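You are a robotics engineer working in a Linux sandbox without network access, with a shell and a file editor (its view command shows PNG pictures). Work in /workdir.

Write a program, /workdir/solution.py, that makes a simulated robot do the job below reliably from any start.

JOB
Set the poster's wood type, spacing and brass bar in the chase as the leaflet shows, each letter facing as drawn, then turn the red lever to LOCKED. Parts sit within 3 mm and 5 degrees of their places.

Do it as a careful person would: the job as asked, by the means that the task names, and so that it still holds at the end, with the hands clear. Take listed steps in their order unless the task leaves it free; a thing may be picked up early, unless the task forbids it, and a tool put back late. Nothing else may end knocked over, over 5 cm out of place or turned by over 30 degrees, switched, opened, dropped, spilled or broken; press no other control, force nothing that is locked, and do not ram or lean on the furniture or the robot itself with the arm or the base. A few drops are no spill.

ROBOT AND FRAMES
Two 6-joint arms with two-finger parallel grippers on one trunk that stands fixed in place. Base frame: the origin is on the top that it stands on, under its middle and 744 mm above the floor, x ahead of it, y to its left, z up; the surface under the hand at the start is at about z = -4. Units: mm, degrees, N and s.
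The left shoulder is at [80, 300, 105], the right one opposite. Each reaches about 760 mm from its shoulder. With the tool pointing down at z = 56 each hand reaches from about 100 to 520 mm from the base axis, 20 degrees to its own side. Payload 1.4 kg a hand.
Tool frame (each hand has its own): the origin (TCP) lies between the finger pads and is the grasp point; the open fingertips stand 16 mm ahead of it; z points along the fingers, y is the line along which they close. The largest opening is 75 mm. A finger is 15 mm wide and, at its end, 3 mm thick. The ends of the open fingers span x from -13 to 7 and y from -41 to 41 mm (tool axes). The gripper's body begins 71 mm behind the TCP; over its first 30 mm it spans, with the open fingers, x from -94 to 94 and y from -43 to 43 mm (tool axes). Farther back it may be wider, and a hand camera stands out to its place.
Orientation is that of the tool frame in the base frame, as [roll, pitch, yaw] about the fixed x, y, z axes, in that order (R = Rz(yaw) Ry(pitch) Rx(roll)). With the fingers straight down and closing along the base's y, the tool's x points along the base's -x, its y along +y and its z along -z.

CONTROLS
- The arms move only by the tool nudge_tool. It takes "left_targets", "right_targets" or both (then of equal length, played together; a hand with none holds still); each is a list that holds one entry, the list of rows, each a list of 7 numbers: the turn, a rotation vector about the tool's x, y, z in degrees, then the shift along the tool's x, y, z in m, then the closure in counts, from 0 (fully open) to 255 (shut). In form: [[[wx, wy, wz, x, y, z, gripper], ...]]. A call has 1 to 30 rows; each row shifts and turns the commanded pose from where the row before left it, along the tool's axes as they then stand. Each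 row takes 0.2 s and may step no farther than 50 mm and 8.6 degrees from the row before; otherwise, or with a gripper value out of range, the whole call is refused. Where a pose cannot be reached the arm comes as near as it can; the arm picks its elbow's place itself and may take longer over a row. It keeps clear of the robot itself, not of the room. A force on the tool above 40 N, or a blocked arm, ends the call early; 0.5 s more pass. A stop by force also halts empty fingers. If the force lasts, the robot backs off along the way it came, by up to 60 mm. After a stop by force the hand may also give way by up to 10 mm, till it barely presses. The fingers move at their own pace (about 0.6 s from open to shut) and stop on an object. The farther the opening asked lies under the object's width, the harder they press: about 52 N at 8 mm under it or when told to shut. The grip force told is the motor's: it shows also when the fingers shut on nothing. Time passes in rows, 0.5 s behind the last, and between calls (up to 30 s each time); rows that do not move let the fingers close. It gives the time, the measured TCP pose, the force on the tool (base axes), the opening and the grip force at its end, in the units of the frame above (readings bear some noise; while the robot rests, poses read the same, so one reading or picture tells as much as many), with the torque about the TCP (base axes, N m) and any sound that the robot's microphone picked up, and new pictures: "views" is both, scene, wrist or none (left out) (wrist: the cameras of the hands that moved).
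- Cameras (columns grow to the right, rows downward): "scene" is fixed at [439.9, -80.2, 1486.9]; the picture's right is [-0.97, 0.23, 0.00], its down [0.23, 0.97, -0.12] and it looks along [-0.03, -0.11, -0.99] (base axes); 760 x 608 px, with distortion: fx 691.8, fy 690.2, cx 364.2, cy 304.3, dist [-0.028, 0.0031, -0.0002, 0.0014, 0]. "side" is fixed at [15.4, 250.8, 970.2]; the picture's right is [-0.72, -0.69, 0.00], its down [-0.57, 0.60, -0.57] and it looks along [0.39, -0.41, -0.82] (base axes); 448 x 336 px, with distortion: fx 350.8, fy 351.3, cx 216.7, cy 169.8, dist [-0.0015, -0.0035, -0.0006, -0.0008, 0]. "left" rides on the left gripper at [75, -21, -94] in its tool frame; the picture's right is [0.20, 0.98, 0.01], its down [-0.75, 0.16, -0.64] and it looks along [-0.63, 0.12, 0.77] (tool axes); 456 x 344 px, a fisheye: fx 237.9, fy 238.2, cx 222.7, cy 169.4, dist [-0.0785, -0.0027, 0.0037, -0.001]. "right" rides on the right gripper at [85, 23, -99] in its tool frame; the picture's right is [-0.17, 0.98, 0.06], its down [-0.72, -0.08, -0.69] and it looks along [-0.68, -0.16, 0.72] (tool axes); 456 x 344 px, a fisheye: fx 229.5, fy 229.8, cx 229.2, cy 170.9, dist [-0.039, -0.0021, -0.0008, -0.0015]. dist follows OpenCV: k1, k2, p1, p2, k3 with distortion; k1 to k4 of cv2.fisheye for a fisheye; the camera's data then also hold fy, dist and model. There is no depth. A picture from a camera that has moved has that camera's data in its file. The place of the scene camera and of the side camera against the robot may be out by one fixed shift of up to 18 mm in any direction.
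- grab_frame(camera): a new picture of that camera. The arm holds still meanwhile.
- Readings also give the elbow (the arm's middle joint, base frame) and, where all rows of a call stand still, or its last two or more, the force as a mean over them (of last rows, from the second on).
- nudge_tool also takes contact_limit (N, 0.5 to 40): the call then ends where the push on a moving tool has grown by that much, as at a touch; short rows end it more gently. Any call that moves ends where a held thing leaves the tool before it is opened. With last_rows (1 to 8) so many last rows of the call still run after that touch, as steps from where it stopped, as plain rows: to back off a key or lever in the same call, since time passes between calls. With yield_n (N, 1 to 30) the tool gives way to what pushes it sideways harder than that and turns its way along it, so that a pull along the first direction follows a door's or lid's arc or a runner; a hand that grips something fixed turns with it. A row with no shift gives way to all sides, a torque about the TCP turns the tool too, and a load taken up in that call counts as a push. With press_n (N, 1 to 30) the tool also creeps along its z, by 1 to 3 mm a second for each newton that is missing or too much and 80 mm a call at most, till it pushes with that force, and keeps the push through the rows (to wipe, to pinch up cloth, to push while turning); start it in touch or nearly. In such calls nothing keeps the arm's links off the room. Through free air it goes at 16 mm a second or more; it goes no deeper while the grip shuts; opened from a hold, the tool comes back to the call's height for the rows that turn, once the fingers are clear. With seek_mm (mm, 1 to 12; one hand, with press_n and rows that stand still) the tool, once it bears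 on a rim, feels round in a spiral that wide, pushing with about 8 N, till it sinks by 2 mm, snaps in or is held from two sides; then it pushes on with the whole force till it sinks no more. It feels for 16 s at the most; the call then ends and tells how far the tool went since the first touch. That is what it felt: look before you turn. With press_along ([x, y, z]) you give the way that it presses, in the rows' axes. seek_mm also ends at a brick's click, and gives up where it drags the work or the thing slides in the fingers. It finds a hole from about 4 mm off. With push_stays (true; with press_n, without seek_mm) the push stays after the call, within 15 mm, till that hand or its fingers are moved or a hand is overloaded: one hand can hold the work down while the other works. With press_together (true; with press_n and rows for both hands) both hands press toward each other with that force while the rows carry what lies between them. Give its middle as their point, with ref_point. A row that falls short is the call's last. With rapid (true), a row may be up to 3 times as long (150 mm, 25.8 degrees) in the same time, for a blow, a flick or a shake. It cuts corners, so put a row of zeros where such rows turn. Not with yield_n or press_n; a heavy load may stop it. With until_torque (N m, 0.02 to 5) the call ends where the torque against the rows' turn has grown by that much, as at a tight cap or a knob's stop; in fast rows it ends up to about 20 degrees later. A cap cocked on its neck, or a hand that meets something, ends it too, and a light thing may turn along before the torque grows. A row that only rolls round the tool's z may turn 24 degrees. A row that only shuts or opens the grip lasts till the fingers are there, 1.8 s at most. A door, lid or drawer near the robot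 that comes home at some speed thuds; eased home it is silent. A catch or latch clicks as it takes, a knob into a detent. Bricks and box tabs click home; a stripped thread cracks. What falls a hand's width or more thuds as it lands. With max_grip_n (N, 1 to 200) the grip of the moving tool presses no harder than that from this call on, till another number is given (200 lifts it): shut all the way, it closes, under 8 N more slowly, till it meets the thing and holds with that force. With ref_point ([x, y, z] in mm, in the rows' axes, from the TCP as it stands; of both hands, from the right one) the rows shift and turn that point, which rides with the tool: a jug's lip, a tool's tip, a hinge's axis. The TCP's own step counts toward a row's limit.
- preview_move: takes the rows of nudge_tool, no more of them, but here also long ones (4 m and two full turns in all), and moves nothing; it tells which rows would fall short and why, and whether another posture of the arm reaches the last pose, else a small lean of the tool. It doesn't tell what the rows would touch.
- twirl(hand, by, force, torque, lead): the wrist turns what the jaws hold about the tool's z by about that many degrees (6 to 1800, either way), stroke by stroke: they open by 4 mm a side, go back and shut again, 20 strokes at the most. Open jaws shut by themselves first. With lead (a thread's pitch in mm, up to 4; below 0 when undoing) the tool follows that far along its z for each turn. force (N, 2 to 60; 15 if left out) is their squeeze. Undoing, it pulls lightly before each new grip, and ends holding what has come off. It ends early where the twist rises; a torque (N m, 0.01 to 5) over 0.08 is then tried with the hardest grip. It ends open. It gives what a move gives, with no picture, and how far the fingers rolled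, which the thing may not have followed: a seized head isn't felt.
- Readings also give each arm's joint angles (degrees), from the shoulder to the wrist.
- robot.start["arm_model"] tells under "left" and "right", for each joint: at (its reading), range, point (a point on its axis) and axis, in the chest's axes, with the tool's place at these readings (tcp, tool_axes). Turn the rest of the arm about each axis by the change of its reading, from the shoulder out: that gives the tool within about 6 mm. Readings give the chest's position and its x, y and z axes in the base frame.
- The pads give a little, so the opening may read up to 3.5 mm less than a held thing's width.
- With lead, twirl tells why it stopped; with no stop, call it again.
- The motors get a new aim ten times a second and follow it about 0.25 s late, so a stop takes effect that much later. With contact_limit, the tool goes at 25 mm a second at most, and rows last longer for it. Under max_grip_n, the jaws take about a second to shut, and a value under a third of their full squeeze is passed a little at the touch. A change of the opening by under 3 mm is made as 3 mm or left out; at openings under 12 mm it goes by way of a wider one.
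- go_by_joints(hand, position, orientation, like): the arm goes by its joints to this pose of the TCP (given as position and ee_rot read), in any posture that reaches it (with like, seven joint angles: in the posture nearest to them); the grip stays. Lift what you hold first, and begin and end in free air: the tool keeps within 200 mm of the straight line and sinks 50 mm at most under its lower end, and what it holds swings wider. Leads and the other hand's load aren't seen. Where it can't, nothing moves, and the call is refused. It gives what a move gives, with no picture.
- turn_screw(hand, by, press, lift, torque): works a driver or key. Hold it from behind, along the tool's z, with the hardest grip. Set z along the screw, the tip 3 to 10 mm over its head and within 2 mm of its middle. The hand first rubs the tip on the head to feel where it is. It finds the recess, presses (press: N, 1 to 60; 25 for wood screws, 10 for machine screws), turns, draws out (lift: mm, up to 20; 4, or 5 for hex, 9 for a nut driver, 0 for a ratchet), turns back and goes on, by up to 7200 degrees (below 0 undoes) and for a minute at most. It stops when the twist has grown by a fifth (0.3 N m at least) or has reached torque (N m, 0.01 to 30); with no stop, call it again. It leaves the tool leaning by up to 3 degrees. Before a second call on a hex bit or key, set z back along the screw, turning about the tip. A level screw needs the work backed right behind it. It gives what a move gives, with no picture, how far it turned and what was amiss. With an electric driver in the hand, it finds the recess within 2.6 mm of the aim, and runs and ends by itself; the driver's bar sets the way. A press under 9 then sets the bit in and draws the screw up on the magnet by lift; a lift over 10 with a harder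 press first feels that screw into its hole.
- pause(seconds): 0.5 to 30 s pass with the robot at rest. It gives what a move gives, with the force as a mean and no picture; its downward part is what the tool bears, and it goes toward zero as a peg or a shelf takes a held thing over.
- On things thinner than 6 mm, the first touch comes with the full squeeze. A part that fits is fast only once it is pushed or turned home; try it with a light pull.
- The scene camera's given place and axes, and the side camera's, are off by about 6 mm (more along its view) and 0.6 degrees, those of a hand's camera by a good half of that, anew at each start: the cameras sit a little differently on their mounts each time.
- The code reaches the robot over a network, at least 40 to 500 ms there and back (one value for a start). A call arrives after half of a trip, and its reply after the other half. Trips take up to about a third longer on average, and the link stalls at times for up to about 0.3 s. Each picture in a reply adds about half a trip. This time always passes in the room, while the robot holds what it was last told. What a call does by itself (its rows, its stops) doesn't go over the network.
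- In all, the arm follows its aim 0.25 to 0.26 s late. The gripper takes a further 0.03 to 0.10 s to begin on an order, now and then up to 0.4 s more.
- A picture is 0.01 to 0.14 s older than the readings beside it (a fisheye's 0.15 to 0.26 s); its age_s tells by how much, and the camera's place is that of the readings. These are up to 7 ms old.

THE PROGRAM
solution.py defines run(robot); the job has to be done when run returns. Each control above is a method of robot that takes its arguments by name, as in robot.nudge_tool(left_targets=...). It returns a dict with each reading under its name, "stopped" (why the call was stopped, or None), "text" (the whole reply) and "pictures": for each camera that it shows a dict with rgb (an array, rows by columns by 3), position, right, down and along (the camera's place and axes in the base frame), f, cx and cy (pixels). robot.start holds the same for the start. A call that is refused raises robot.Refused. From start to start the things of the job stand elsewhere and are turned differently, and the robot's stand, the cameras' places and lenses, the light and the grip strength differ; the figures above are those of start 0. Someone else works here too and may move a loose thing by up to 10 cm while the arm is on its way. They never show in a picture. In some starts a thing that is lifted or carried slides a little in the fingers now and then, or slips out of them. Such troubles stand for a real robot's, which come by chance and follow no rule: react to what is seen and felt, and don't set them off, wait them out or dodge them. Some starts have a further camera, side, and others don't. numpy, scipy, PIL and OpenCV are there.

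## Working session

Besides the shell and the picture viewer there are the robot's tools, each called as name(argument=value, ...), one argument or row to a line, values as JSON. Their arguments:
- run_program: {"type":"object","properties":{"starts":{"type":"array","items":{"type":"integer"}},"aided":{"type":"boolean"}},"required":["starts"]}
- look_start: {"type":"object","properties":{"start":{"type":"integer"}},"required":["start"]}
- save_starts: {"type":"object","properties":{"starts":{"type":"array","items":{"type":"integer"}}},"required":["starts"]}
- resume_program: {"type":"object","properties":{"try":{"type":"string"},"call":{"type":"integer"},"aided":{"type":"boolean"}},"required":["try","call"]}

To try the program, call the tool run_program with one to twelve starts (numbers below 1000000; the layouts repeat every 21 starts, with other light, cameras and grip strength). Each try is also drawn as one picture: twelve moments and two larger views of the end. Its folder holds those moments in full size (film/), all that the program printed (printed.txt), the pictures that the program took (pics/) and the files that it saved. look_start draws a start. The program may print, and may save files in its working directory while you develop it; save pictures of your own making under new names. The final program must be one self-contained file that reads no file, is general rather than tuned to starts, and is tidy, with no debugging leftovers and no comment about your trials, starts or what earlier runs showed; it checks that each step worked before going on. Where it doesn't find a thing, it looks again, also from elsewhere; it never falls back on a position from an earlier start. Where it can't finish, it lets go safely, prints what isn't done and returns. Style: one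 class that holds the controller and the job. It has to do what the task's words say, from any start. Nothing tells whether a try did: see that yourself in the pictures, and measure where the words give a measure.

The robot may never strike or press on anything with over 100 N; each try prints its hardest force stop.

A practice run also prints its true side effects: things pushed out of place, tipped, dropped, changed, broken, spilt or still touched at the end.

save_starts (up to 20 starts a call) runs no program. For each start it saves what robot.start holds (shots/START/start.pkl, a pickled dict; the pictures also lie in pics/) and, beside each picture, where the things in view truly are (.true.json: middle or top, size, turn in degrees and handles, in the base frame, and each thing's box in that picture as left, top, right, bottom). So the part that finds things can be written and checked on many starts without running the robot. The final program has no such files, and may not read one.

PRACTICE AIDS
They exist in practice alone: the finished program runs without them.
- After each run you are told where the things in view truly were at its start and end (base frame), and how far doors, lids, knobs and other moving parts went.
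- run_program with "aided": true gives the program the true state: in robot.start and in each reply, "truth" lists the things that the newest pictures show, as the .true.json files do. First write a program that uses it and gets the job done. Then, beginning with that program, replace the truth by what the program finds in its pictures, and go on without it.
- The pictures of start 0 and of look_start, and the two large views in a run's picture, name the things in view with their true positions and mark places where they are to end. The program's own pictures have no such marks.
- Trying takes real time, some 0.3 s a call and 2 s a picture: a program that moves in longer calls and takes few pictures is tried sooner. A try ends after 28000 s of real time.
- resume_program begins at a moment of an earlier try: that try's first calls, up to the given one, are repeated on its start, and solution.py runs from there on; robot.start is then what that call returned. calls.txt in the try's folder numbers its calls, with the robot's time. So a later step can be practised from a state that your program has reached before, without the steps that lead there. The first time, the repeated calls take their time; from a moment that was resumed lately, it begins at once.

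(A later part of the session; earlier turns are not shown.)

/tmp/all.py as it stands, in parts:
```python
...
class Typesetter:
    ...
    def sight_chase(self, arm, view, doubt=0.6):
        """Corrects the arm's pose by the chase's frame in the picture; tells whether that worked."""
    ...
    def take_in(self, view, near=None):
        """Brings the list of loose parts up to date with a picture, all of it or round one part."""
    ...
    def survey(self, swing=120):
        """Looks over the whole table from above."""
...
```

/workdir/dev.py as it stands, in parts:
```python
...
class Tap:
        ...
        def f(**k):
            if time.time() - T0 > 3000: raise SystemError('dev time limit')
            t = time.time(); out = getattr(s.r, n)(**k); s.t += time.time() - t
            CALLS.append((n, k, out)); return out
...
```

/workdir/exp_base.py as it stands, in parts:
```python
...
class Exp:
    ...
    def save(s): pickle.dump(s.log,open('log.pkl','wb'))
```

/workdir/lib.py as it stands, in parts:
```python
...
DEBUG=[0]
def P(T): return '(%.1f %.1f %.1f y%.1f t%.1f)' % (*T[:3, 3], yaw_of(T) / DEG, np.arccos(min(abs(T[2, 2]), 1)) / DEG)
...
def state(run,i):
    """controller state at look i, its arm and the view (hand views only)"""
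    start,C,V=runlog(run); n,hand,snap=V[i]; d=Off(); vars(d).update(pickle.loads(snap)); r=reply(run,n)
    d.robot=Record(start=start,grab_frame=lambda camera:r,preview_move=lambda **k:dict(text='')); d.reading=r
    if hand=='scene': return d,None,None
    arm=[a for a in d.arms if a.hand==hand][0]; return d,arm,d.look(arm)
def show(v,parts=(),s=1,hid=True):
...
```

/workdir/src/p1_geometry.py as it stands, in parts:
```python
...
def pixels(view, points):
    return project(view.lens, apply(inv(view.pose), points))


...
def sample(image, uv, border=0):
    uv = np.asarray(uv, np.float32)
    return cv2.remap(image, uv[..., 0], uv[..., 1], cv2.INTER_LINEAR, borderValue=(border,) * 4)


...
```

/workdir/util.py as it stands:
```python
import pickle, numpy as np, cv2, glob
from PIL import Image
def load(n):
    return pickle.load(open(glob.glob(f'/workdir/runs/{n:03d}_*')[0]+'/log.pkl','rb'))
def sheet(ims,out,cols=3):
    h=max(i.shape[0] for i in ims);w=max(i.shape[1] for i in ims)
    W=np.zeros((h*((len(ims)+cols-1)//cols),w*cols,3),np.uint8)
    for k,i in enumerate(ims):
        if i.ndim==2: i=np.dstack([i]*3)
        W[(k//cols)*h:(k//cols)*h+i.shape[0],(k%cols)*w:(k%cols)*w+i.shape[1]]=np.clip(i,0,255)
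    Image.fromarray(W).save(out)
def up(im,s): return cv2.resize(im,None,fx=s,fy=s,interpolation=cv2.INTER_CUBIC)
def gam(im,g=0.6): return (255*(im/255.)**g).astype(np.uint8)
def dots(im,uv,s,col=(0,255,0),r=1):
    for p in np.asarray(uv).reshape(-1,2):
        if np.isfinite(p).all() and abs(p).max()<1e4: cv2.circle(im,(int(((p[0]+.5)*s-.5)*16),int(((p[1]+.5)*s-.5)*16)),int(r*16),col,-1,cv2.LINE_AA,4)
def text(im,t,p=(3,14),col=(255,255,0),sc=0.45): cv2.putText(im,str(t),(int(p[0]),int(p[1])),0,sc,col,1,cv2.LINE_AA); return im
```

View /workdir/v/a.png

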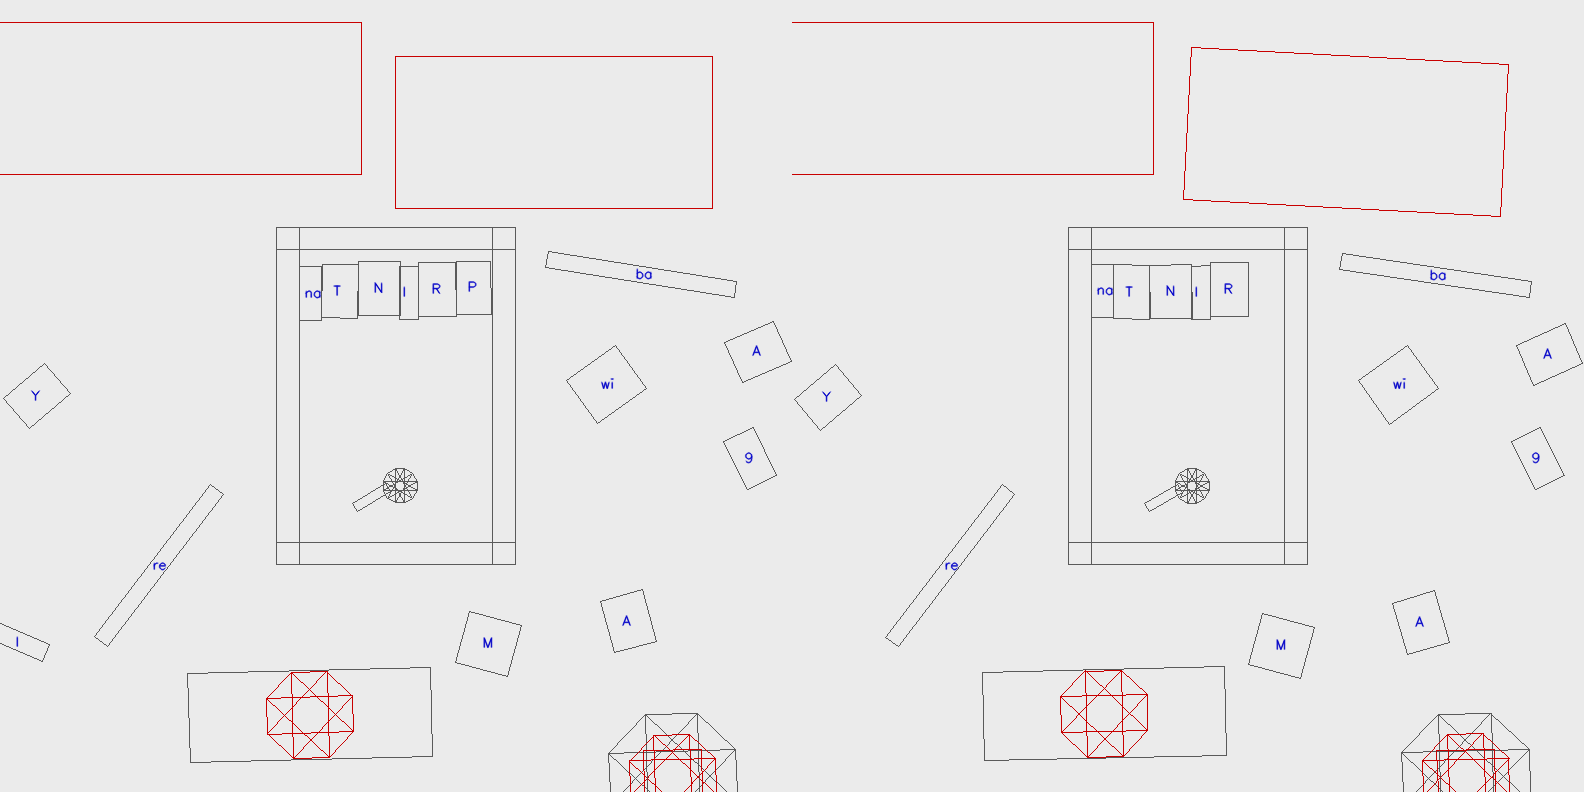

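```bash
cd /workdir && grep -vE "^[0-9]+ +mv" runs/023_start108/log.txt | awk '($1>=150 && $1<=165) || ($1>=380 && $1<=410) || ($1>=520 && $1<=560) || ($1>=1110 && $1<=1175)' | grep -vE "refit [^I]" | sed -E 's/gone .* new (.{300}).*/gone.. new \1/' | cut -c1-330
```

```text
151  DOWN N [-0.05  0.43 -3.02] [0.12 0.47 0.17]
155   look 28 right
155    edges chase_edges 204 0.91 [1.42 0.57 2.35] [-0.02 -0.35 -0.16]
155 PLAN I (7.3 180.8 6.5 y93.6 t0.0) ('right', 0, 0, 0, '0.0', array([ 0.5 ,  0.  , 14.94]), False) 0.2s t 327.7
159   look 29 right
159    edges chase_edges 62 0.98 [-1.13 -0.27 -0.79] [ 0.07 -0.2  -0.12]
159    refit I [  6.32   3.36 -12.41] [  0.21  -0.41 -11.86] mis 474.95 hue 1831.24 shown 1.00 BAD
159   take_in 16 gone new narrow(36.6 120.4 2.1 y106.4 t0.0)
159 TROUBLE the I is not where it was
164 PLAN I (-195.4 -325.0 6.5 y139.5 t0.0) ('right', 2, 0, 0, '0.0', array([ 0.5 ,  0.  , 14.94]), False) 2.0s t 352.4
381   look 52 scene
381   take_in 10 gone.. new bar(-83.1 -482.8 2.1 y105.1 t0.0) Y(-224.2 289.7 6.5 y157.0 t0.0) reglet(52.1 -293.2 2.1 y83.3 t0.0) A(-20.9 -382.1 6.5 y-52.7 t0.0) 9(-218.7 22.6 6.5 y-63.4 t0.0) M(-3.9 -182.4 6.5 y-125.5 t0.0) R(-50.5 -283.6 6.5 y-105.8 t0.0) R(35.1 109.8 6.5 y113.0 t0.0) wide(98.4 239.6 2.1 y152.8 t0.0) narrow(-
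386   look 53 scene
386   take_in 10 gone bar(-83.1 -482.8 2.1 y105.1 t0.0) Y(-224.2 289.7 6.5 y157.0 t0.0) reglet(52.1 -293.2 2.1 y83.3 t0.0) A(-20.9 -382.1 6.5 y-52.7 t0.0) 9(-218.7 22.6 6.5 y-63.4 t0.0) M(-3.9 -182.4 6.5 y-125.5 t0.0) R(-50.5 -283.6 6.5 y-105.8 t0.0) wide(98.4 239.6 2.1 y152.8 t0.0) narrow(-303.3 -251.1 2.1 y121.8 t0.0) new bar(
391   look 54 scene
391   take_in 10 gone bar(-83.3 -482.7 2.1 y105.1 t0.0) Y(-224.3 289.7 6.5 y156.9 t0.0) reglet(52.1 -292.7 2.1 y83.3 t0.0) A(-21.0 -382.1 6.5 y-52.6 t0.0) 9(-218.7 22.5 6.5 y-64.0 t0.0) M(-3.9 -182.4 6.5 y-125.5 t0.0) R(-50.7 -283.9 6.5 y-105.3 t0.0) wide(98.3 239.3 2.1 y153.3 t0.0) narrow(-303.9 -251.6 2.1 y122.9 t0.0) new bar(
394   look 55 right
394    edges chase_edges 137 0.91 [0.22 0.32 0.32] [ 0.05 -0.04 -0.07]
394   take_in 10 gone new
394  INSPECT R (31.0 99.6 6.5 y17.0 t0.0) fix [ 0.07 -0.46 13.81]
397   look 56 right
397   take_in 10 gone new
397  INSPECT R (-50.6 -283.7 6.5 y-106.5 t0.0) fix [-1.37  4.69  1.46]
401   look 57 right
401   take_in 10 gone new
401  INSPECT Y (-224.3 289.7 6.5 y156.9 t0.0) fix [ 2.91 -1.86  1.16]
405   look 58 right
405   take_in 10 gone new
405  INSPECT A (-21.0 -382.0 6.5 y-52.5 t0.0) fix [-2.44  4.16 -1.85]
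409   look 59 right
409   take_in 10 gone new
409  INSPECT 9 (-218.7 22.6 6.5 y-64.5 t0.0) fix [1.35 0.26 3.08]
522 TROUBLE the I is nowhere to be seen
527   look 89 scene
527   take_in 15 gone wide(98.8 239.5 2.1 y153.2 t0.0) narrow(-306.3 -259.5 2.1 y125.3 t0.0) bar(-80.1 -490.3 2.1 y104.8 t0.0) N(-1.0 -207.5 6.5 y55.1 t0.0) reglet(52.1 -306.5 2.1 y83.2 t0.0) new bar(-83.2 -482.7 2.1 y105.1 t0.0) reglet(52.2 -293.1 2.1 y83.4 t0.0) M(-3.8 -182.2 6.5 y-125.8 t0.0) wide(98.5 239.6 2.1 y152.5 t0.0) 
532   look 90 scene
532   take_in 15 gone bar(-83.2 -482.7 2.1 y105.1 t0.0) reglet(52.2 -293.1 2.1 y83.4 t0.0) M(-3.8 -182.2 6.5 y-125.8 t0.0) wide(98.5 239.6 2.1 y152.5 t0.0) narrow(-303.7 -251.6 2.1 y122.3 t0.0) new bar(-83.3 -482.4 2.1 y105.0 t0.0) reglet(52.1 -293.1 2.1 y83.3 t0.0) M(-3.9 -182.4 6.5 y-125.5 t0.0) wide(98.4 239.6 2.1 y153.1 t0.0
537   look 91 scene
537   take_in 15 gone bar(-83.3 -482.4 2.1 y105.0 t0.0) reglet(52.1 -293.1 2.1 y83.3 t0.0) M(-3.9 -182.4 6.5 y-125.5 t0.0) wide(98.4 239.6 2.1 y153.1 t0.0) narrow(-303.8 -250.9 2.1 y130.6 t0.0) new bar(-83.3 -482.4 2.1 y105.0 t0.0) reglet(52.1 -293.2 2.1 y83.4 t0.0) M(-3.9 -182.3 6.5 y-125.7 t0.0) wide(98.2 239.2 2.1 y153.3 t0.0
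540   look 92 right
540    edges chase_edges 114 0.75 [0.33 0.73 0.19] [ 0.09 -0.06 -0.05]
540   take_in 15 gone new
540  INSPECT I (32.6 105.9 6.5 y146.8 t0.0) fix [ 0.05 -0.65 -9.07]
540 PLAN I (32.6 105.9 6.5 y146.8 t0.0) ('right', 3, 0, 0, '5.5', array([10.5 ,  0.  , 14.94]), '(-25.0 175.0 6.5 y30.0 t0.0)') 0.5s t 1083.8
543   look 93 right
543    edges chase_edges 82 0.96 [-0.79  0.1   0.26] [-0.13 -0.08 -0.13]
543    refit I [-1.44 -7.03 -8.29] [-0.5  -0.25  3.19] mis 0.26 hue 0.90 shown 0.93 BAD
543   take_in 15 gone new
543  INSPECT 9 (32.7 105.9 6.5 y-163.0 t0.0) fix [ 1.07 -0.47 10.54]
543 TROUBLE the I does not lie as it seemed to
549   look 94 scene
549   take_in 15 gone bar(-83.3 -482.4 2.1 y105.0 t0.0) reglet(52.1 -293.2 2.1 y83.4 t0.0) M(-3.9 -182.3 6.5 y-125.7 t0.0) wide(98.2 239.2 2.1 y153.3 t0.0) narrow(-303.6 -251.2 2.1 y124.0 t0.0) new bar(-83.3 -482.5 2.1 y105.1 t0.0) reglet(52.1 -293.2 2.1 y83.3 t0.0) M(-4.0 -182.3 6.5 y-125.8 t0.0) wide(98.2 239.5 2.1 y153.0 t0.0
554   look 95 scene
554   take_in 15 gone bar(-83.3 -482.5 2.1 y105.1 t0.0) reglet(52.1 -293.2 2.1 y83.3 t0.0) M(-4.0 -182.3 6.5 y-125.8 t0.0) wide(98.2 239.5 2.1 y153.0 t0.0) narrow(-303.5 -251.3 2.1 y121.1 t0.0) new bar(-83.3 -482.5 2.1 y105.0 t0.0) reglet(52.1 -293.1 2.1 y83.4 t0.0) M(-3.8 -182.5 6.5 y-125.8 t0.0) wide(98.7 239.4 2.1 y153.2 t0.0
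559   look 96 scene
559   take_in 15 gone bar(-83.3 -482.5 2.1 y105.0 t0.0) reglet(52.1 -293.1 2.1 y83.4 t0.0) M(-3.8 -182.5 6.5 y-125.8 t0.0) wide(98.7 239.4 2.1 y153.2 t0.0) narrow(-303.6 -251.3 2.1 y122.4 t0.0) new bar(-83.2 -482.6 2.1 y105.0 t0.0) reglet(52.1 -293.1 2.1 y83.3 t0.0) M(-3.9 -182.5 6.5 y-125.8 t0.0) wide(98.4 239.7 2.1 y153.1 t0.0
1110 TROUBLE the I is nowhere to be seen
1115   look 234 scene
1115   take_in 20 gone wide(98.5 239.6 2.1 y152.8 t0.0) narrow(-306.0 -259.2 2.1 y125.3 t0.0) bar(-81.6 -490.0 2.1 y105.1 t0.0) N(-0.4 -206.8 6.5 y54.9 t0.0) reglet(52.3 -306.5 2.1 y83.1 t0.0) new bar(-83.2 -482.6 2.1 y105.1 t0.0) reglet(52.1 -293.3 2.1 y83.4 t0.0) M(-3.8 -182.4 6.5 y-125.4 t0.0) wide(98.4 239.4 2.1 y153.4 t0.0)
1120   look 235 scene
1120   take_in 20 gone bar(-83.2 -482.6 2.1 y105.1 t0.0) reglet(52.1 -293.3 2.1 y83.4 t0.0) M(-3.8 -182.4 6.5 y-125.4 t0.0) wide(98.4 239.4 2.1 y153.4 t0.0) narrow(-301.4 -254.3 2.1 y125.5 t0.0) new bar(-83.2 -482.7 2.1 y105.1 t0.0) reglet(52.1 -293.1 2.1 y83.3 t0.0) M(-3.9 -182.3 6.5 y-125.8 t0.0) wide(98.3 239.6 2.1 y153.0 t0.
1125   look 236 scene
1125   take_in 20 gone bar(-83.2 -482.7 2.1 y105.1 t0.0) reglet(52.1 -293.1 2.1 y83.3 t0.0) M(-3.9 -182.3 6.5 y-125.8 t0.0) wide(98.3 239.6 2.1 y153.0 t0.0) narrow(-303.7 -251.3 2.1 y122.6 t0.0) new bar(-83.3 -482.5 2.1 y105.0 t0.0) reglet(52.1 -293.2 2.1 y83.3 t0.0) M(-3.8 -182.4 6.5 y-125.2 t0.0) wide(98.5 239.6 2.1 y152.6 t0.
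1128   look 237 right
1128    edges chase_edges 114 0.77 [0.24 0.56 0.24] [ 0.1  -0.07 -0.  ]
1128   take_in 20 gone new
1128  INSPECT I (34.7 102.8 6.5 y44.7 t0.0) fix [-0.01 -0.51 -6.02]
1128 PLAN I (34.7 102.8 6.5 y44.7 t0.0) None 0.5s t 2325.5
1128 SHOVE I (34.7 102.8 6.5 y44.7 t0.0) None 8.2s
1128 DRAG I (34.7 102.8 6.5 y44.7 t0.0) ('right', 3, 36, 0, array([-30.,   0.,   0.])) 3.0s
1128 ROOM I
1131   look 238 right
1131    edges chase_edges 79 0.79 [-0.24  0.59  0.76] [-0.06 -0.06 -0.01]
1131    refit I [ 0.15 -0.93 -8.94] [ 0.39 -0.22 -2.3 ] mis 0.23 hue 0.28 shown 0.85 ok
1131   take_in 20 gone new
1131  INSPECT R (37.5 100.7 6.5 y16.2 t0.0) fix [ 0.9  -0.82 15.54]
1131 TROUBLE the I does not lie as it seemed to
1137   look 239 scene
1137   take_in 19 gone bar(-83.3 -482.5 2.1 y105.0 t0.0) reglet(52.1 -293.2 2.1 y83.3 t0.0) M(-3.8 -182.4 6.5 y-125.2 t0.0) wide(98.5 239.6 2.1 y152.6 t0.0) narrow(-303.7 -251.7 2.1 y123.9 t0.0) new bar(-83.2 -482.6 2.1 y105.0 t0.0) reglet(52.1 -292.9 2.1 y83.4 t0.0) M(-3.9 -182.3 6.5 y-125.5 t0.0) wide(98.2 239.3 2.1 y153.0 t0.
1142   look 240 scene
1142   take_in 20 gone bar(-83.2 -482.6 2.1 y105.0 t0.0) reglet(52.1 -292.9 2.1 y83.4 t0.0) M(-3.9 -182.3 6.5 y-125.5 t0.0) wide(98.2 239.3 2.1 y153.0 t0.0) new bar(-83.3 -482.7 2.1 y105.1 t0.0) reglet(52.1 -293.0 2.1 y83.3 t0.0) M(-3.9 -182.4 6.5 y-125.5 t0.0) wide(98.2 239.6 2.1 y153.0 t0.0) narrow(-303.6 -251.5 2.1 y123.8 t0.
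1147   look 241 scene
1147   take_in 20 gone bar(-83.3 -482.7 2.1 y105.1 t0.0) reglet(52.1 -293.0 2.1 y83.3 t0.0) M(-3.9 -182.4 6.5 y-125.5 t0.0) wide(98.2 239.6 2.1 y153.0 t0.0) narrow(-303.6 -251.5 2.1 y123.8 t0.0) new bar(-83.1 -482.7 2.1 y105.0 t0.0) reglet(52.1 -293.2 2.1 y83.3 t0.0) M(-3.8 -182.4 6.5 y-125.2 t0.0) wide(98.4 239.7 2.1 y152.5 t0.
1150   look 242 right
1150    edges chase_edges 109 0.74 [0.13 0.42 0.03] [ 0.06 -0.05 -0.06]
1150   take_in 20 gone new I(33.6 117.1 6.5 y106.3 t0.0)
1150 PLAN I (33.6 117.1 6.5 y106.3 t0.0) ('right', 0, 0, 0, '1.5', array([ 0.5 ,  0.  , 14.94]), False) 0.5s t 2397.0
1153   look 243 right
1153    edges chase_edges 109 1.00 [-0.78 -0.14 -0.67] [ 0.06 -0.17 -0.06]
1153    refit I [ 1.01 -1.19 -1.41] [ 0.26 -1.2   0.63] mis 0.04 hue 0.07 shown 0.96 ok
1153   take_in 20 gone new
1153  INSPECT I (34.4 118.4 6.5 y106.9 t0.0) fix [ 1.28 -0.68  1.68]
1165   look 244 right
1165    edges chase_edges 165 0.99 [0.47 1.19 0.58] [ 0.1  -0.03  0.06]
1165  LOAD I [0. 0. 0. 0. 0. 0.] w -0.8
1168  DOWN I [ 0.28  0.02 -3.37] [ 0.06 -0.01  0.18]
1172   look 245 right
1172    edges chase_edges 164 0.99 [-0.86 -0.88 -0.49] [ 0.17  0.   -0.2 ]
1172    refit I [-0.11 -0.85 -0.71] [0.52 1.07 0.55] mis 0.05 hue 0.04 shown 1.00 ok
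1172 PLAN R (-50.6 -283.7 6.5 y-106.2 t0.0) ('right', 0, 0, 0, '0.0', array([ 0.5 ,  0.  , 14.94]), False) 0.2s t 2443.7
1175   look 246 right
1175   take_in 19 gone new
1175  INSPECT R (-50.6 -283.7 6.5 y-106.5 t0.0) fix [-0.78  5.13  0.74]
```

```bash
cd /workdir && export OMP_NUM_THREADS=1; cat > t_i.py <<'EOF'
from lib import *
from PIL import Image
run='023_start108'; ims=[]
for i in (29,55,92,93,242,243):
    d,arm,v=state(run,i); im=show(v,d.loose,1,False); text(im,str(i),(5,15),(255,0,0)); ims.append(im)
Image.fromarray(np.vstack([np.hstack(ims[:3]),np.hstack(ims[3:])])).save('v/a.png')
d,arm,v=state(run,243)
for p in d.loose: print(p.kind,P(p.pose),p.sure)
EOF
python3 t_i.py; cat src/p4_parts.py
```

```text
Y (-224.3 289.7 6.5 y156.9 t0.0) True
A (-21.0 -382.0 6.5 y-52.5 t0.0) True
9 (-218.7 22.6 6.5 y-64.3 t0.0) True
R (-50.6 -283.7 6.5 y-106.2 t0.0) True
bar (-462.8 -108.3 2.1 y13.6 t0.0) False
reglet (-64.1 -657.2 2.1 y-179.1 t0.0) False
bar (-464.3 -217.1 2.1 y4.4 t0.0) False
bar (-443.9 367.1 2.1 y137.9 t0.0) False
bar (-447.8 372.3 2.1 y48.3 t0.0) False
bar (-445.0 -114.1 2.1 y144.8 t0.0) False
reglet (-101.7 -683.6 2.1 y153.2 t0.0) False
reglet (-134.7 -692.4 2.1 y129.2 t0.0) False
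bar (-390.1 409.0 2.1 y90.2 t0.0) False
bar (-464.9 -191.6 2.1 y78.0 t0.0) False
bar (-83.1 -482.7 2.1 y105.0 t0.0) False
reglet (52.1 -293.2 2.1 y83.3 t0.0) False
M (-3.8 -182.4 6.5 y-125.2 t0.0) False
wide (98.4 239.7 2.1 y152.5 t0.0) False
narrow (-303.6 -251.6 2.1 y124.5 t0.0) False
I (33.6 117.1 6.5 y106.3 t0.0) False
# ------------------------------------------------------- parts in pictures


def make_view(picture, pose, scale, doubt):
    """A picture with its camera's pose; doubt is how far heights in it may be out."""
    rgb = picture['rgb'].astype(np.float32)
    grid = np.stack(np.meshgrid(np.arange(rgb.shape[1]), np.arange(rgb.shape[0])), -1)
    rim = (norm(grid - (picture['cx'], picture['cy']), axis=-1) > 0.96 * picture['f']) & (picture['model'] == 'fisheye')
    return Record(lens=picture, pose=pose, scale=scale, doubt=doubt, rgb=rgb, gray=rgb.mean(2), hidden=rim,
                  rays=rays(picture, grid), close=picture['model'] == 'fisheye')


def level(view, table):
    """Makes the view's colours relative to the bare table, which is the lighter half of the given pixels."""
    colours = view.rgb[table]
    low, high = np.percentile(colours.sum(1), (55, 90))
    rgb = view.rgb / np.median(colours[(colours.sum(1) >= low) & (colours.sum(1) <= high)], 0)
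    small = cv2.resize(rgb, None, fx=0.25, fy=0.25, interpolation=cv2.INTER_AREA)
    free = cv2.resize(view.hidden.astype(np.float32), small.shape[1::-1], interpolation=cv2.INTER_AREA) == 0
    white = np.ones_like(small)
    for tolerance, dimmest, width in ((0.15, 0.55, 12), (0.09, 0.7, 6), (0.06, 0.8, 4)):
        light, warmth, tint = np.moveaxis(small / white @ TONES, -1, 0)
        bare = free & (np.hypot(warmth, tint) < tolerance) & (light > dimmest) & (light < 2 - dimmest)
        white = (blur(small * bare[..., None], width) + 0.01 * white) / (blur(bare, width)[..., None] + 0.01)
    view.gray, view.image = rgb.mean(2), rgb / cv2.resize(white, rgb.shape[1::-1])
    view.tones = blur(view.image, 0.7) @ TONES


@functools.lru_cache(maxsize=None)
def faces(kind, sides):
    """A part's faces from back to front: labels 1 to 3 by their axis, 4 and 5 for the flank and face of the glyph."""
    low, high = -HALF[kind], HALF[kind] - [0, 0, RELIEF * (kind in GLYPH)]
    body = []
    for axis in np.flatnonzero(sides):
        corners = np.roll(at_height(CORNERS, sides[axis]), axis + 1, axis=1)
        body.append((int(axis) + 1, [dense(np.where(corners > 0, high, low), 12 if kind in STRIPS else 3)]))
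    glyph = [(label, [dense(at_height(ring, high[2] + RELIEF * rise), 2) for ring in GLYPH[kind]])
             for label, rise in ((4, 0), (4, 0.5), (5, 1)) if kind in GLYPH]
    ordered = body + glyph if sides[2] > 0 else glyph + body
    ends = iter(np.cumsum([len(ring) for _, rings in ordered for ring in rings]))
    spans = [(label, [np.s_[end - len(ring):end] for ring, end in zip(rings, ends)]) for label, rings in ordered]
    return np.vstack([ring for _, rings in ordered for ring in rings]), spans


def render(kind, eye, to_pixels, shape, fine):
    """The share of each pixel that each of a part's five kinds of face covers."""
    points, spans = faces(kind, tuple(np.sign(eye) * (np.abs(eye) > HALF[kind])))
    uv = np.round(((np.clip(to_pixels(points), -3000, 3000) + 0.5) * fine - 0.5) * 16).astype(np.int32)
    labels = np.zeros((shape[0] * fine, shape[1] * fine), np.uint8)
    for label, rings in spans:
        cv2.fillPoly(labels, [uv[ring] for ring in rings], label, shift=4)
    labels = cv2.erode(labels, None) if fine > 2 else labels
    return np.stack([cv2.resize(cv2.compare(labels, k, cv2.CMP_EQ), shape[::-1], interpolation=cv2.INTER_AREA)
                     for k in range(1, 6)], -1).astype(np.float32) / 255


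def usual_colours(kind, pose, gleam=1):
    light = 0.55 + (gleam - 0.55) * np.abs(pose[2, [0, 1, 2, 2, 2]])
    return np.minimum(np.array([COLOUR[kind]] * 3 + [INK] * 2) * light[:, None], GLARE).astype(np.float32)


def draw(view, kind, pose, softness):
    """The part as it would look there, in the colours that suit the picture best."""
    T = rescaled(inv(view.pose) @ pose, 1 / view.scale)
    uv = project(view.lens, dense(box_corners((T, HALF[kind])), 4))
    pad = 7 + 4 * softness
    low, high = np.clip([uv.min(0) - pad, uv.max(0) + pad], 0, view.gray.shape[::-1]).astype(int)
    if (high - low).min() < 8:
        return None
    crop = np.s_[low[1]:high[1], low[0]:high[0]]
    seen, free = view.image[crop], ~view.hidden[crop]
    cover = blur(render(kind, inv(T)[:3, 3], lambda P: project(view.lens, apply(T, P)) - low, free.shape, 4), 0.8)
    body = cover.sum(2)
    use = free & (blur(body, 0.7 + softness) > 0.02)
    if (body * free).sum() < 15:
        return None
    outside = ((blur(body, 0.7) < 0.03) & free) + np.float32(1e-6)
    ground = blur(seen * outside[..., None], 2.5) / blur(outside, 2.5)[..., None]
    A, y = cover[use], (seen - (1 - body)[..., None] * ground)[use]
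    weight, usual = np.ones((len(A), 1), np.float32), usual_colours(kind, pose)
    for _ in range(2):
        colours = np.linalg.solve(A.T @ (A * weight) + 0.5 * np.eye(5), A.T @ (y * weight) + 0.5 * usual)
        weight = 1 / (1 + ((A @ colours - y) ** 2).sum(1, keepdims=True) / 0.15 ** 2)
    drawn = cover @ colours.astype(np.float32) + (1 - body)[..., None] * ground
    return Record(T=T, low=low, seen=seen, drawn=drawn, use=use, free=free, cover=cover, body=body, ground=ground,
                  colours=colours, usual=usual)


def fit_part(view, kind, guess, sigma, steps=(2, 1.5, 1, 0.7, 0.7, 0.7)):
    """Refines a part's pose on the picture; sigma is the doubt in the guess, in the part's axes."""
    if kind in SPACERS:
        return fit_metal(view, kind, guess, sigma)
    x, prior, half, pose = np.zeros(6), np.diag(1 / np.square(sigma)), HALF[kind], guess
    for softness in steps:
        d = draw(view, kind, pose, softness)
        if d is None:
            return None
        error = blur((d.drawn - d.seen) * d.free[..., None], softness)[d.use]
        down, right = np.gradient(blur(d.drawn, softness), axis=(0, 1))
        eye = inv(d.T)[:3, 3]
        ray = rays(view.lens, np.argwhere(d.use)[:, ::-1] + d.low) @ d.T[:3, :3] + 1e-9
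        a, b = (-half - eye) / ray, (half - eye) / ray
        depth = np.minimum(np.minimum(a, b).max(1), np.maximum(a, b).min(1))
        flow = pose_jacobian(view.lens, d.T, np.clip(eye + ray * depth[:, None], -half, half))[1]
        J = -(right[d.use][:, :, None] * flow[:, None, 0] + down[d.use][:, :, None] * flow[:, None, 1]).reshape(-1, 6)
        square = (error ** 2).sum(1)
        weight = np.repeat(1 / (np.median(square) + square / 9 + 1e-5), 3) / (4 + 12 * softness ** 2)
        x -= np.linalg.solve(J.T @ (J * weight[:, None]) + prior, J.T @ (weight * error.ravel()) + prior @ x)
        pose = guess @ twist(np.r_[x[:3] * view.scale, x[3:]])
    return rate(view, kind, pose)


def rate(view, kind, pose):
    """How much of the picture the part explains (gain), and what share it leaves unexplained (misfit)."""
    d = draw(view, kind, pose, 0)
    if d is None:
        return None
    lights = np.arange(0.5, 2.4 if kind == 'bar' else 1.7, 0.02)
    lit = np.minimum(d.usual * lights[:, None, None], GLARE if kind == 'bar' else 2)
    best = norm(lit - d.colours, axis=2).argmin(0)
    colours = (0.3 * d.colours + 0.7 * lit[best, range(5)]).astype(np.float32)
    shade = np.clip(d.ground.mean(2, keepdims=True), 0.75, 1.1)
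    drawn = d.cover @ colours + (1 - d.body)[..., None] * shade
    bare, left = ((blur((d.seen - other) * d.free[..., None], 0.8)[d.use] @ TONES) ** 2 for other in (shade, drawn))
    return Record(kind=kind, pose=pose, gain=bare.sum() - 3 * left.sum(), misfit=left.sum() / bare.sum(),
                  hue_misfit=left[:, 1].sum() / bare[:, 1].sum(), shown=(d.body * d.free).sum() / d.body.sum())


def block_edges(kind, eye):
    """Short pieces of the edges of a plain block that the eye sees, each as five points."""
    half, pieces = HALF[kind], []
    for axis, corner in itertools.product(range(3), at_height(CORNERS, 0)):
        middle, count = np.roll(corner, axis + 1) * half, int(np.ceil(half[axis] / 5))
        if (middle * (eye - middle) > 0).any():
            shares = np.linspace(-0.85, 0.85, 5 * count).reshape(count, 5, 1)
            pieces.append(middle + shares * half * np.eye(3)[axis])
    return np.vstack(pieces)


def fit_metal(view, kind, guess, sigma):
    """Metal mirrors, and steel can have the table's own colour, so it is fitted and rated by its sharp edges."""
    pieces = block_edges(kind, (inv(guess) @ view.pose)[:3, 3] / view.scale) * view.scale
    hidden = view.hidden.astype(np.float32)
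    random, x, spread, pose = np.random.default_rng(0), np.zeros(6), np.eye(6) / 3, guess
    for _ in range(3):
        uv = pixels(view, apply(pose, pieces))
        length = norm(uv[:, -1] - uv[:, 0], axis=1)
        across = (uv[:, -1] - uv[:, 0])[:, ::-1] * (1, -1) / length[:, None]
        lines = uv[:, :, None] + across[:, None, None] * np.arange(-60, 61)[:, None] / 4
        profiles, covered = (sum(sample(image, lines[:, k], 1) for k in range(5)) / 5 for image in (view.tones, hidden))
        steps = sum(np.roll(profiles, 4 * k, 1) * weight for k, weight in ((-3, 1 / 3), (-1, -1), (1, 1), (3, -1 / 3)))
        free, strength = maximum_filter1d(covered, 17) == 0, ((steps / FAINT) ** 2).sum(2)
        strength = np.where(free, strength / ((0.15 if view.close else 0.3) + 3 * np.percentile(strength, 30)), 1)
        scores = np.log1p(strength) * length[:, None] / 5
        scores[:, :12] = scores[:, -12:] = 0
        J = np.einsum('ni,nij->nj', across, pose_jacobian(view.lens, inv(view.pose) @ pose, pieces[:, 2])[1]) * sigma
        origin = x
        for _ in range(3):
            tries = random.multivariate_normal(x, spread, 3000)
            places = np.clip(np.round(4 * (tries - origin) @ J.T) + 60, 0, 120).astype(int)
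            best = tries[np.argsort((tries ** 2).sum(1) - scores[range(len(pieces)), places].sum(1))[:60]]
            x, spread = best[:20].mean(0), 1.5 * np.cov(best.T)
        pose = guess @ twist(x * sigma)
    weight = length * free[:, 60]
    missing = weight @ (1 / (1 + strength[:, 59:62].max(1)))
    uv = pixels(view, apply(pose, dense(at_height(CORNERS / 2, 1), 3) * HALF[kind] * view.scale))
    light, warmth, _ = sample(view.tones, uv[None])[0].T
    unlike = ((light < 0.5) | (np.abs(warmth + 0.1) > 0.25)) & (sample(hidden, uv[None], 1)[0] == 0)
    return Record(kind=kind, pose=pose, gain=weight.sum() - 2.5 * missing, misfit=(missing + 1) / (weight.sum() + 1),
                  hue_misfit=unlike.sum() / 6, shown=weight.sum() / length.sum())


def grain(image):
    """How clearly an edge runs through each pixel, as a vector at twice its angle."""
    down, right = np.gradient(blur(image, 0.6) - blur(image, 2.5), axis=(0, 1))
    a, b, c = (blur(product.sum(2), 0.6) for product in (right ** 2, down ** 2, right * down))
    return np.dstack([a - b, 2 * c]) / (a + b + 0.06)[..., None]


def guesses(view, spot, reach, kinds):
    """For each kind and way round, the pose on the table that best matches the picture round the spot."""
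    step, found = 1.8 * view.scale, []
    eye = view.pose[:3, 3]
    free = (~view.hidden).astype(np.float32)
    image = blur(view.image - 1, max(0.3, 0.4 * step * view.lens['f'] / norm(eye - spot)))
    for kind in kinds:
        half = HALF[kind] * view.scale
        top = spot[2] + 2 * half[2]
        n = int(norm(half[:2]) / step + 2 * half[2] * min(norm((eye - spot)[:2]) / (eye[2] - spot[2]), 1) / step) + 2
        m = int((reach + half[0] * (kind in STRIPS)) / step)
        grid = spot[:2] + step * np.stack(np.meshgrid(*[np.arange(-n - m, n + m + 1)] * 2), -1)
        uv = pixels(view, at_height(grid, top))
        seen, weight = sample(image, uv), sample(free, uv)
        if kind in SPACERS:
            layers, weight = [grain(seen @ TONES / FAINT)], cv2.erode(weight, None)
        else:
            layers = [seen @ TONES, ((seen @ TONES) ** 2).sum(2)]
        layers = np.dstack(layers + [np.ones_like(weight)]) * weight[..., None]

        def flatten(points):
            way = apply(pose, points * view.scale) - eye
            return (eye[:2] + way[:, :2] * ((top - eye[2]) / way[:, 2:]) - spot[:2]) / step + n

        best = []
        for yaw in range(0, 180 if kind in EITHER_WAY else 360, 4 if kind in STRIPS else 12 if kind in GLYPH else 9):
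            pose = shift(*spot) @ shift(z=half[2]) @ turn(z=yaw * DEG)
            cover = render(kind, apply(inv(pose), eye) / view.scale, flatten, (2 * n + 1,) * 2, 2)
            gains = [cv2.matchTemplate(layers, pattern, cv2.TM_CCORR) for pattern in patterns(kind, pose, cover)]
            _, gain, _, (column, row) = cv2.minMaxLoc(np.max(gains, 0))
            best.append((gain, kind, shift(*(grid[row + n, column + n] - spot[:2])) @ pose))
        peaks = maximum_filter1d([gain for gain, _, _ in best], 5, mode='wrap')
        found += [guess for guess, peak in zip(best, peaks) if guess[0] == peak]
    return sorted(found, key=lambda g: -g[0])


def patterns(kind, pose, cover):
    """What guesses matches with the picture: a spacer's edges, or the colours of another part with its shadow."""
    if kind in SPACERS:
        edges = grain(3 * cover)
        yield np.dstack([edges, -0.35 * norm(edges, axis=2)])
        return
    cover = blur(cover, 0.7)
    body = cover.sum(2)
    for gleam in GLEAMS if kind == 'bar' else (1,):
        drawn = (cover @ (usual_colours(kind, pose, gleam) - 1) - (0.4 * blur(body, 3) * (1 - body))[..., None]) @ TONES
        yield np.dstack([4 * drawn, -body, -2 * (drawn ** 2).sum(2)])


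def identify(view, spot, reach, kinds):
    """The best fitting parts round a spot on the table, best first."""
    rough = guesses(view, spot, reach, kinds)
    rough = [g for g in rough[:8] if g[0] > rough[0][0] - 0.3 * abs(rough[0][0]) and (g[0] > 0 or g[1] not in SPACERS)]
    fits = [fit_part(view, kind, pose, (6, 6, view.doubt, 0.01, 0.01, 0.2)) for _, kind, pose in rough]
    return sorted(filter(None, fits), key=lambda fit: -fit.gain)


def box_outline(view, box):
    """Mask of the pixels whose rays meet a box, and how far off they meet it."""
    pose, half = box
    depth = np.full(view.gray.shape, np.inf, np.float32)
    uv = pixels(view, dense(box_corners(box)[[0, 1, 2, 3, 0, 4, 5, 6, 7, 4]], 8))
    low, high = np.clip([uv.min(0) - 2, uv.max(0) + 3], 0, depth.shape[::-1]).astype(int)
    crop = np.s_[low[1]:high[1], low[0]:high[0]]
    T = inv(pose) @ view.pose
    ray = view.rays[crop] @ T[:3, :3].T + 1e-9
    a, b = (-half - T[:3, 3]) / ray, (half - T[:3, 3]) / ray
    near, far = np.minimum(a, b).max(-1), np.maximum(a, b).min(-1)
    depth[crop] = np.where((near < far) & (far > 0), near, np.inf)
    return np.isfinite(depth), depth


def screened(view, others, own=None):
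    """The view with other things hidden, except where they lie behind the box own."""
    mine = np.inf if own is None else box_outline(view, own)[1]
    covered = np.zeros_like(view.hidden)
    for box in others:
        covered |= box_outline(view, box)[1] < mine
    return Record(**{**vars(view), 'hidden': view.hidden | grow(covered, 1)})


def plausible(fit):
    return fit is not None and fit.shown > 0.3 and fit.misfit < 0.3 and fit.hue_misfit < 0.5


def find_parts(view, region, floor):
    """The parts that lie on the plane z = floor within a region of the picture."""
    light, warmth, _ = np.moveaxis(blur(view.tones, 2), -1, 0)
    zoom = min(view.pose[2, 3] / view.lens['f'] / 1.8, 1)
    edges = norm(grain(cv2.resize(view.tones / FAINT, None, fx=zoom, fy=zoom, interpolation=cv2.INTER_AREA)), axis=2)
    edges = cv2.resize(edges, light.shape[::-1]) * ~grow(view.hidden | (warmth > 0.2) | (light < 0.5), 3 / zoom)
    parts = []
    for strength, kinds, tries in ((warmth / 0.12, (*GLYPH, *STRIPS), 40), (blur(edges, 5 / zoom) / 0.35, SPACERS, 15)):
        strength = strength * (region & ~grow(view.hidden, 3))
        for _ in range(tries):
            _, peak, _, seed = cv2.minMaxLoc(strength)
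            if peak < 1:
                break
            spot = on_plane(view, seed, floor + 12)
            strength[grow(box_outline(view, (shift(*spot), 12 + 8 * (kinds == SPACERS)))[0], 1)] = 0
            fits = identify(view, at_height(spot[:2], floor), 28, kinds)
            if DEBUG: DEBUG.append((seed, peak, fits, kinds))
            if fits and plausible(fits[0]) and (fits[0].shown > 0.72 or kinds != SPACERS):
                fits[0].rivals = {fit.kind for fit in fits if fit.gain > 0.8 * fits[0].gain}
                parts.append(fits[0])
                view = screened(view, [(fits[0].pose, HALF[fits[0].kind] * view.scale)])
                strength[grow(view.hidden, 3)] = 0
    return parts
```

View /workdir/v/a.png

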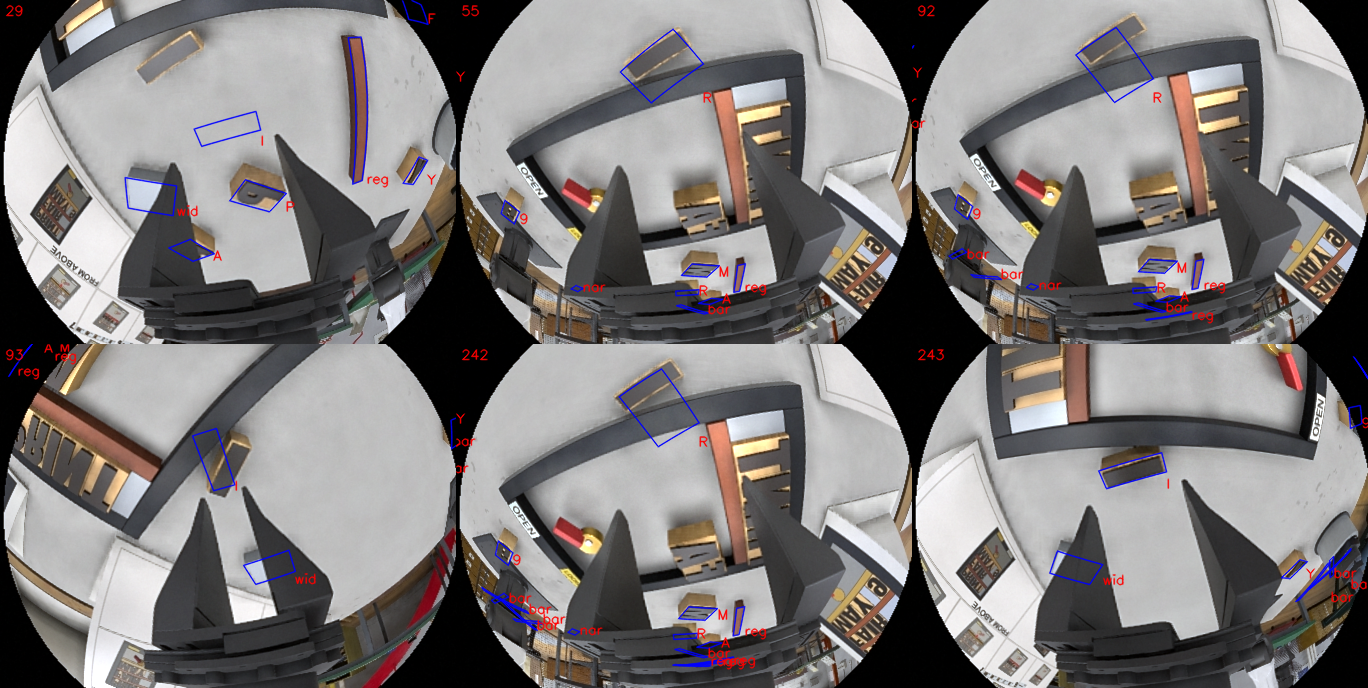

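```bash
cd /workdir && export OMP_NUM_THREADS=1; grep -n -A12 "^def box_distance\|^def clearance\|^def dense\|^def box_corners" src/p1_geometry.py | head -70; cat > t_i2.py <<'EOF'
from lib import *
run='023_start108'
def dump():
    for seed,peak,fits,kinds in DEBUG[1:]:
        if fits and norm(fits[0].pose[:2,3]-(34,118))<45: print(seed,'%.1f'%peak,[(f.kind,P(f.pose),'g%.0f m%.2f h%.2f s%.2f'%(f.gain,f.misfit,f.hue_misfit,f.shown)) for f in fits[:5]])
    del DEBUG[1:]
d,arm,v=state(run,29); d.loose=[p for p in d.loose if norm(p.pose[:2,3]-(7,180))>10]; d.take_in(v); dump()
uv=pixels(v,np.array([[34,118,19.]])); print(sample(v.image,uv[None]))
print('scene')
d,_,_=state(run,52); d.survey(); dump(); print(d.table.min(0),d.table.max(0))
for i in (55,92,242):
    print(i); d,arm,v=state(run,i); d.sight_chase(arm,v); d.loose=[p for p in d.loose if norm(p.pose[:2,3]-(34,118))>30]; d.take_in(v); dump()
EOF
python3 t_i2.py
```

```text
68:def dense(ring, n):
69-    """A closed ring of points with each side cut into n."""
70-    t = np.arange(n)[:, None] / n
71-    return (ring[:, None] * (1 - t) + np.roll(ring, -1, 0)[:, None] * t).reshape(-1, 3)
72-
73-
74:def box_distance(points, box):
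75-    """Distance of points from a box (pose of its middle, half sizes); negative inside."""
76-    pose, half = box
77-    d = np.abs((points - pose[:3, 3]) @ pose[:3, :3]) - half
78-    return norm(np.maximum(d, 0), axis=-1) + np.minimum(d.max(-1), 0)
79-
80-
81-# -------------------------------------------------------------- kinematics
82-
83-
84-def make_chain(start, hand):
85-    model = start['arm_model'][hand]
86-    chest = axes_frame(start['chest axes'], start['chest position'])
(191, 33) 3.3 [('I', '(18.2 98.4 -0.4 y106.1 t0.1)', 'g-3 m0.36 h0.76 s0.25'), ('P', '(19.7 92.4 -0.3 y106.1 t0.1)', 'g-6 m0.39 h0.74 s0.16'), ('F', '(16.4 93.1 0.9 y105.5 t0.1)', 'g-6 m0.39 h0.74 s0.16'), ('9', '(16.4 90.9 0.9 y-57.9 t0.3)', 'g-12 m0.48 h0.50 s0.17'), ('9', '(19.6 93.2 0.3 y106.1 t0.1)', 'g-24 m0.55 h1.03 s0.17')]
(158, 52) 2.2 [('P', '(20.8 92.5 -0.8 y106.3 t0.1)', 'g-1 m0.34 h0.79 s0.16'), ('F', '(17.3 93.3 0.0 y105.7 t0.1)', 'g-6 m0.38 h0.74 s0.16'), ('I', '(18.9 98.6 -0.4 y106.4 t0.1)', 'g-6 m0.38 h0.75 s0.27'), ('9', '(14.9 92.3 1.9 y-75.7 t0.1)', 'g-25 m0.59 h0.91 s0.15'), ('9', '(18.1 93.2 1.4 y104.4 t0.1)', 'g-29 m0.61 h0.98 s0.17')]
(138, 67) 1.9 [('I', '(27.0 98.5 1.4 y76.1 t0.2)', 'g-30 m0.62 h0.77 s0.27')]
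(200, 51) 1.5 [('I', '(16.0 97.9 0.4 y106.0 t0.1)', 'g-6 m0.39 h0.73 s0.23'), ('F', '(22.4 96.5 3.1 y106.1 t0.1)', 'g-11 m0.42 h0.39 s0.27'), ('9', '(22.6 93.9 0.7 y106.3 t0.1)', 'g-29 m0.58 h1.07 s0.19'), ('F', '(11.4 97.7 4.6 y-37.3 t0.0)', 'g-56 m0.64 h0.68 s0.45')]
(166, 71) 1.4 [('narrow', '(34.9 121.7 0.5 y106.4 t0.0)', 'g147 m0.11 h0.00 s1.00')]
[[[0.7  0.7  0.72]]]
scene
(424, 244) 1.3 [('R', '(35.1 109.8 6.5 y113.0 t0.1)', 'g13 m0.08 h0.16 s0.60'), ('R', '(35.5 108.7 6.5 y106.7 t0.1)', 'g13 m0.08 h0.14 s0.56'), ('N', '(36.8 108.4 6.5 y109.3 t0.1)', 'g12 m0.09 h0.20 s0.55'), ('I', '(34.2 117.4 6.5 y106.0 t0.1)', 'g11 m0.06 h0.03 s0.93'), ('R', '(42.6 105.8 6.5 y16.6 t0.1)', 'g8 m0.14 h0.35 s0.48')]
(417, 236) 1.2 [('narrow', '(35.6 118.7 2.1 y108.0 t0.0)', 'g0 m1.00 h0.00 s0.00')]
[-370.06 -613.18] [400.99 615.15]
55
(192, 47) 3.2 [('I', '(33.5 116.0 -1.4 y106.7 t1.2)', 'g93 m0.15 h0.23 s0.98'), ('R', '(32.2 100.8 2.0 y16.4 t1.5)', 'g47 m0.21 h0.33 s0.42'), ('P', '(33.7 101.7 5.1 y15.6 t1.3)', 'g32 m0.25 h0.36 s0.43'), ('9', '(30.3 100.3 2.3 y-163.6 t1.7)', 'g30 m0.25 h0.42 s0.41'), ('9', '(30.3 100.3 2.4 y15.8 t1.7)', 'g25 m0.26 h0.45 s0.41')]
(234, 40) 1.2 [('I', '(34.8 116.5 8.6 y107.4 t0.7)', 'g-2 m0.45 h0.37 s0.03'), ('reglet', '(-41.7 92.0 -0.6 y6.2 t0.1)', 'g-13 m6.62 h229.73 s0.02'), ('bar', '(-41.2 92.0 -0.6 y6.4 t0.0)', 'g-33 m14.46 h638.56 s0.02')]
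92
(176, 42) 2.5 [('I', '(33.8 117.2 0.3 y106.6 t0.6)', 'g84 m0.13 h0.23 s0.99'), ('R', '(31.8 101.1 -0.1 y16.7 t1.2)', 'g33 m0.23 h0.53 s0.44'), ('P', '(30.7 100.9 0.0 y17.4 t1.4)', 'g30 m0.23 h0.52 s0.43'), ('9', '(29.6 100.7 -0.2 y-163.2 t1.2)', 'g22 m0.26 h0.58 s0.43'), ('9', '(31.1 101.3 3.8 y17.4 t1.9)', 'g12 m0.29 h0.68 s0.43')]
242
(179, 37) 2.4 [('I', '(33.5 115.8 -1.6 y106.3 t0.8)', 'g50 m0.23 h0.61 s0.99'), ('R', '(31.3 101.1 -0.7 y16.4 t1.5)', 'g36 m0.23 h0.54 s0.44'), ('P', '(29.6 100.5 -0.6 y15.5 t1.0)', 'g34 m0.23 h0.55 s0.42'), ('9', '(29.0 100.4 -0.1 y-164.3 t1.0)', 'g24 m0.26 h0.65 s0.42'), ('I', '(30.2 100.5 6.5 y29.6 t0.5)', 'g-3 m0.34 h0.94 s0.39')]
(224, 29) 2.3 [('R', '(31.2 101.1 -1.0 y16.3 t1.4)', 'g36 m0.23 h0.54 s0.44'), ('I', '(32.9 115.1 -2.2 y115.8 t0.1)', 'g16 m0.29 h0.65 s0.94'), ('P', '(34.9 102.2 -4.7 y14.2 t1.0)', 'g10 m0.30 h0.61 s0.48'), ('I', '(33.7 103.7 1.5 y49.3 t0.4)', 'g-19 m0.41 h1.03 s0.50'), ('P', '(31.2 99.3 -0.1 y56.5 t0.5)', 'g-24 m0.43 h1.08 s0.35')]
(160, 52) 1.9 [('R', '(30.6 100.9 -2.7 y16.3 t1.4)', 'g34 m0.24 h0.55 s0.44'), ('P', '(29.5 100.4 -1.3 y15.9 t0.8)', 'g33 m0.23 h0.57 s0.42'), ('9', '(29.1 100.5 0.2 y-164.3 t1.0)', 'g25 m0.26 h0.64 s0.42'), ('I', '(30.2 111.3 4.6 y125.2 t0.1)', 'g-3 m0.34 h0.79 s0.74'), ('I', '(32.3 102.6 -1.2 y51.0 t0.5)', 'g-14 m0.40 h1.05 s0.48')]
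(203, 45) 1.8 [('R', '(32.2 101.4 1.5 y16.6 t1.6)', 'g34 m0.24 h0.55 s0.44'), ('P', '(33.1 101.7 3.4 y16.9 t1.6)', 'g20 m0.27 h0.59 s0.44'), ('9', '(29.1 100.1 -1.9 y-161.9 t0.4)', 'g8 m0.31 h0.86 s0.42'), ('F', '(31.3 100.6 1.0 y24.2 t0.4)', 'g6 m0.32 h0.86 s0.41'), ('I', '(32.2 112.2 6.7 y125.0 t0.4)', 'g-4 m0.35 h0.77 s0.76')]
(200, 23) 1.8 [('I', '(33.6 117.1 0.2 y106.3 t0.6)', 'g86 m0.15 h0.26 s0.99'), ('P', '(30.2 101.0 1.5 y15.5 t1.3)', 'g34 m0.23 h0.53 s0.43'), ('R', '(34.7 102.2 3.8 y17.5 t1.2)', 'g20 m0.28 h0.60 s0.44'), ('F', '(31.3 100.6 1.6 y23.9 t0.4)', 'g5 m0.32 h0.86 s0.41'), ('9', '(31.6 101.5 -1.4 y-145.9 t0.6)', 'g-21 m0.40 h0.98 s0.44')]
```

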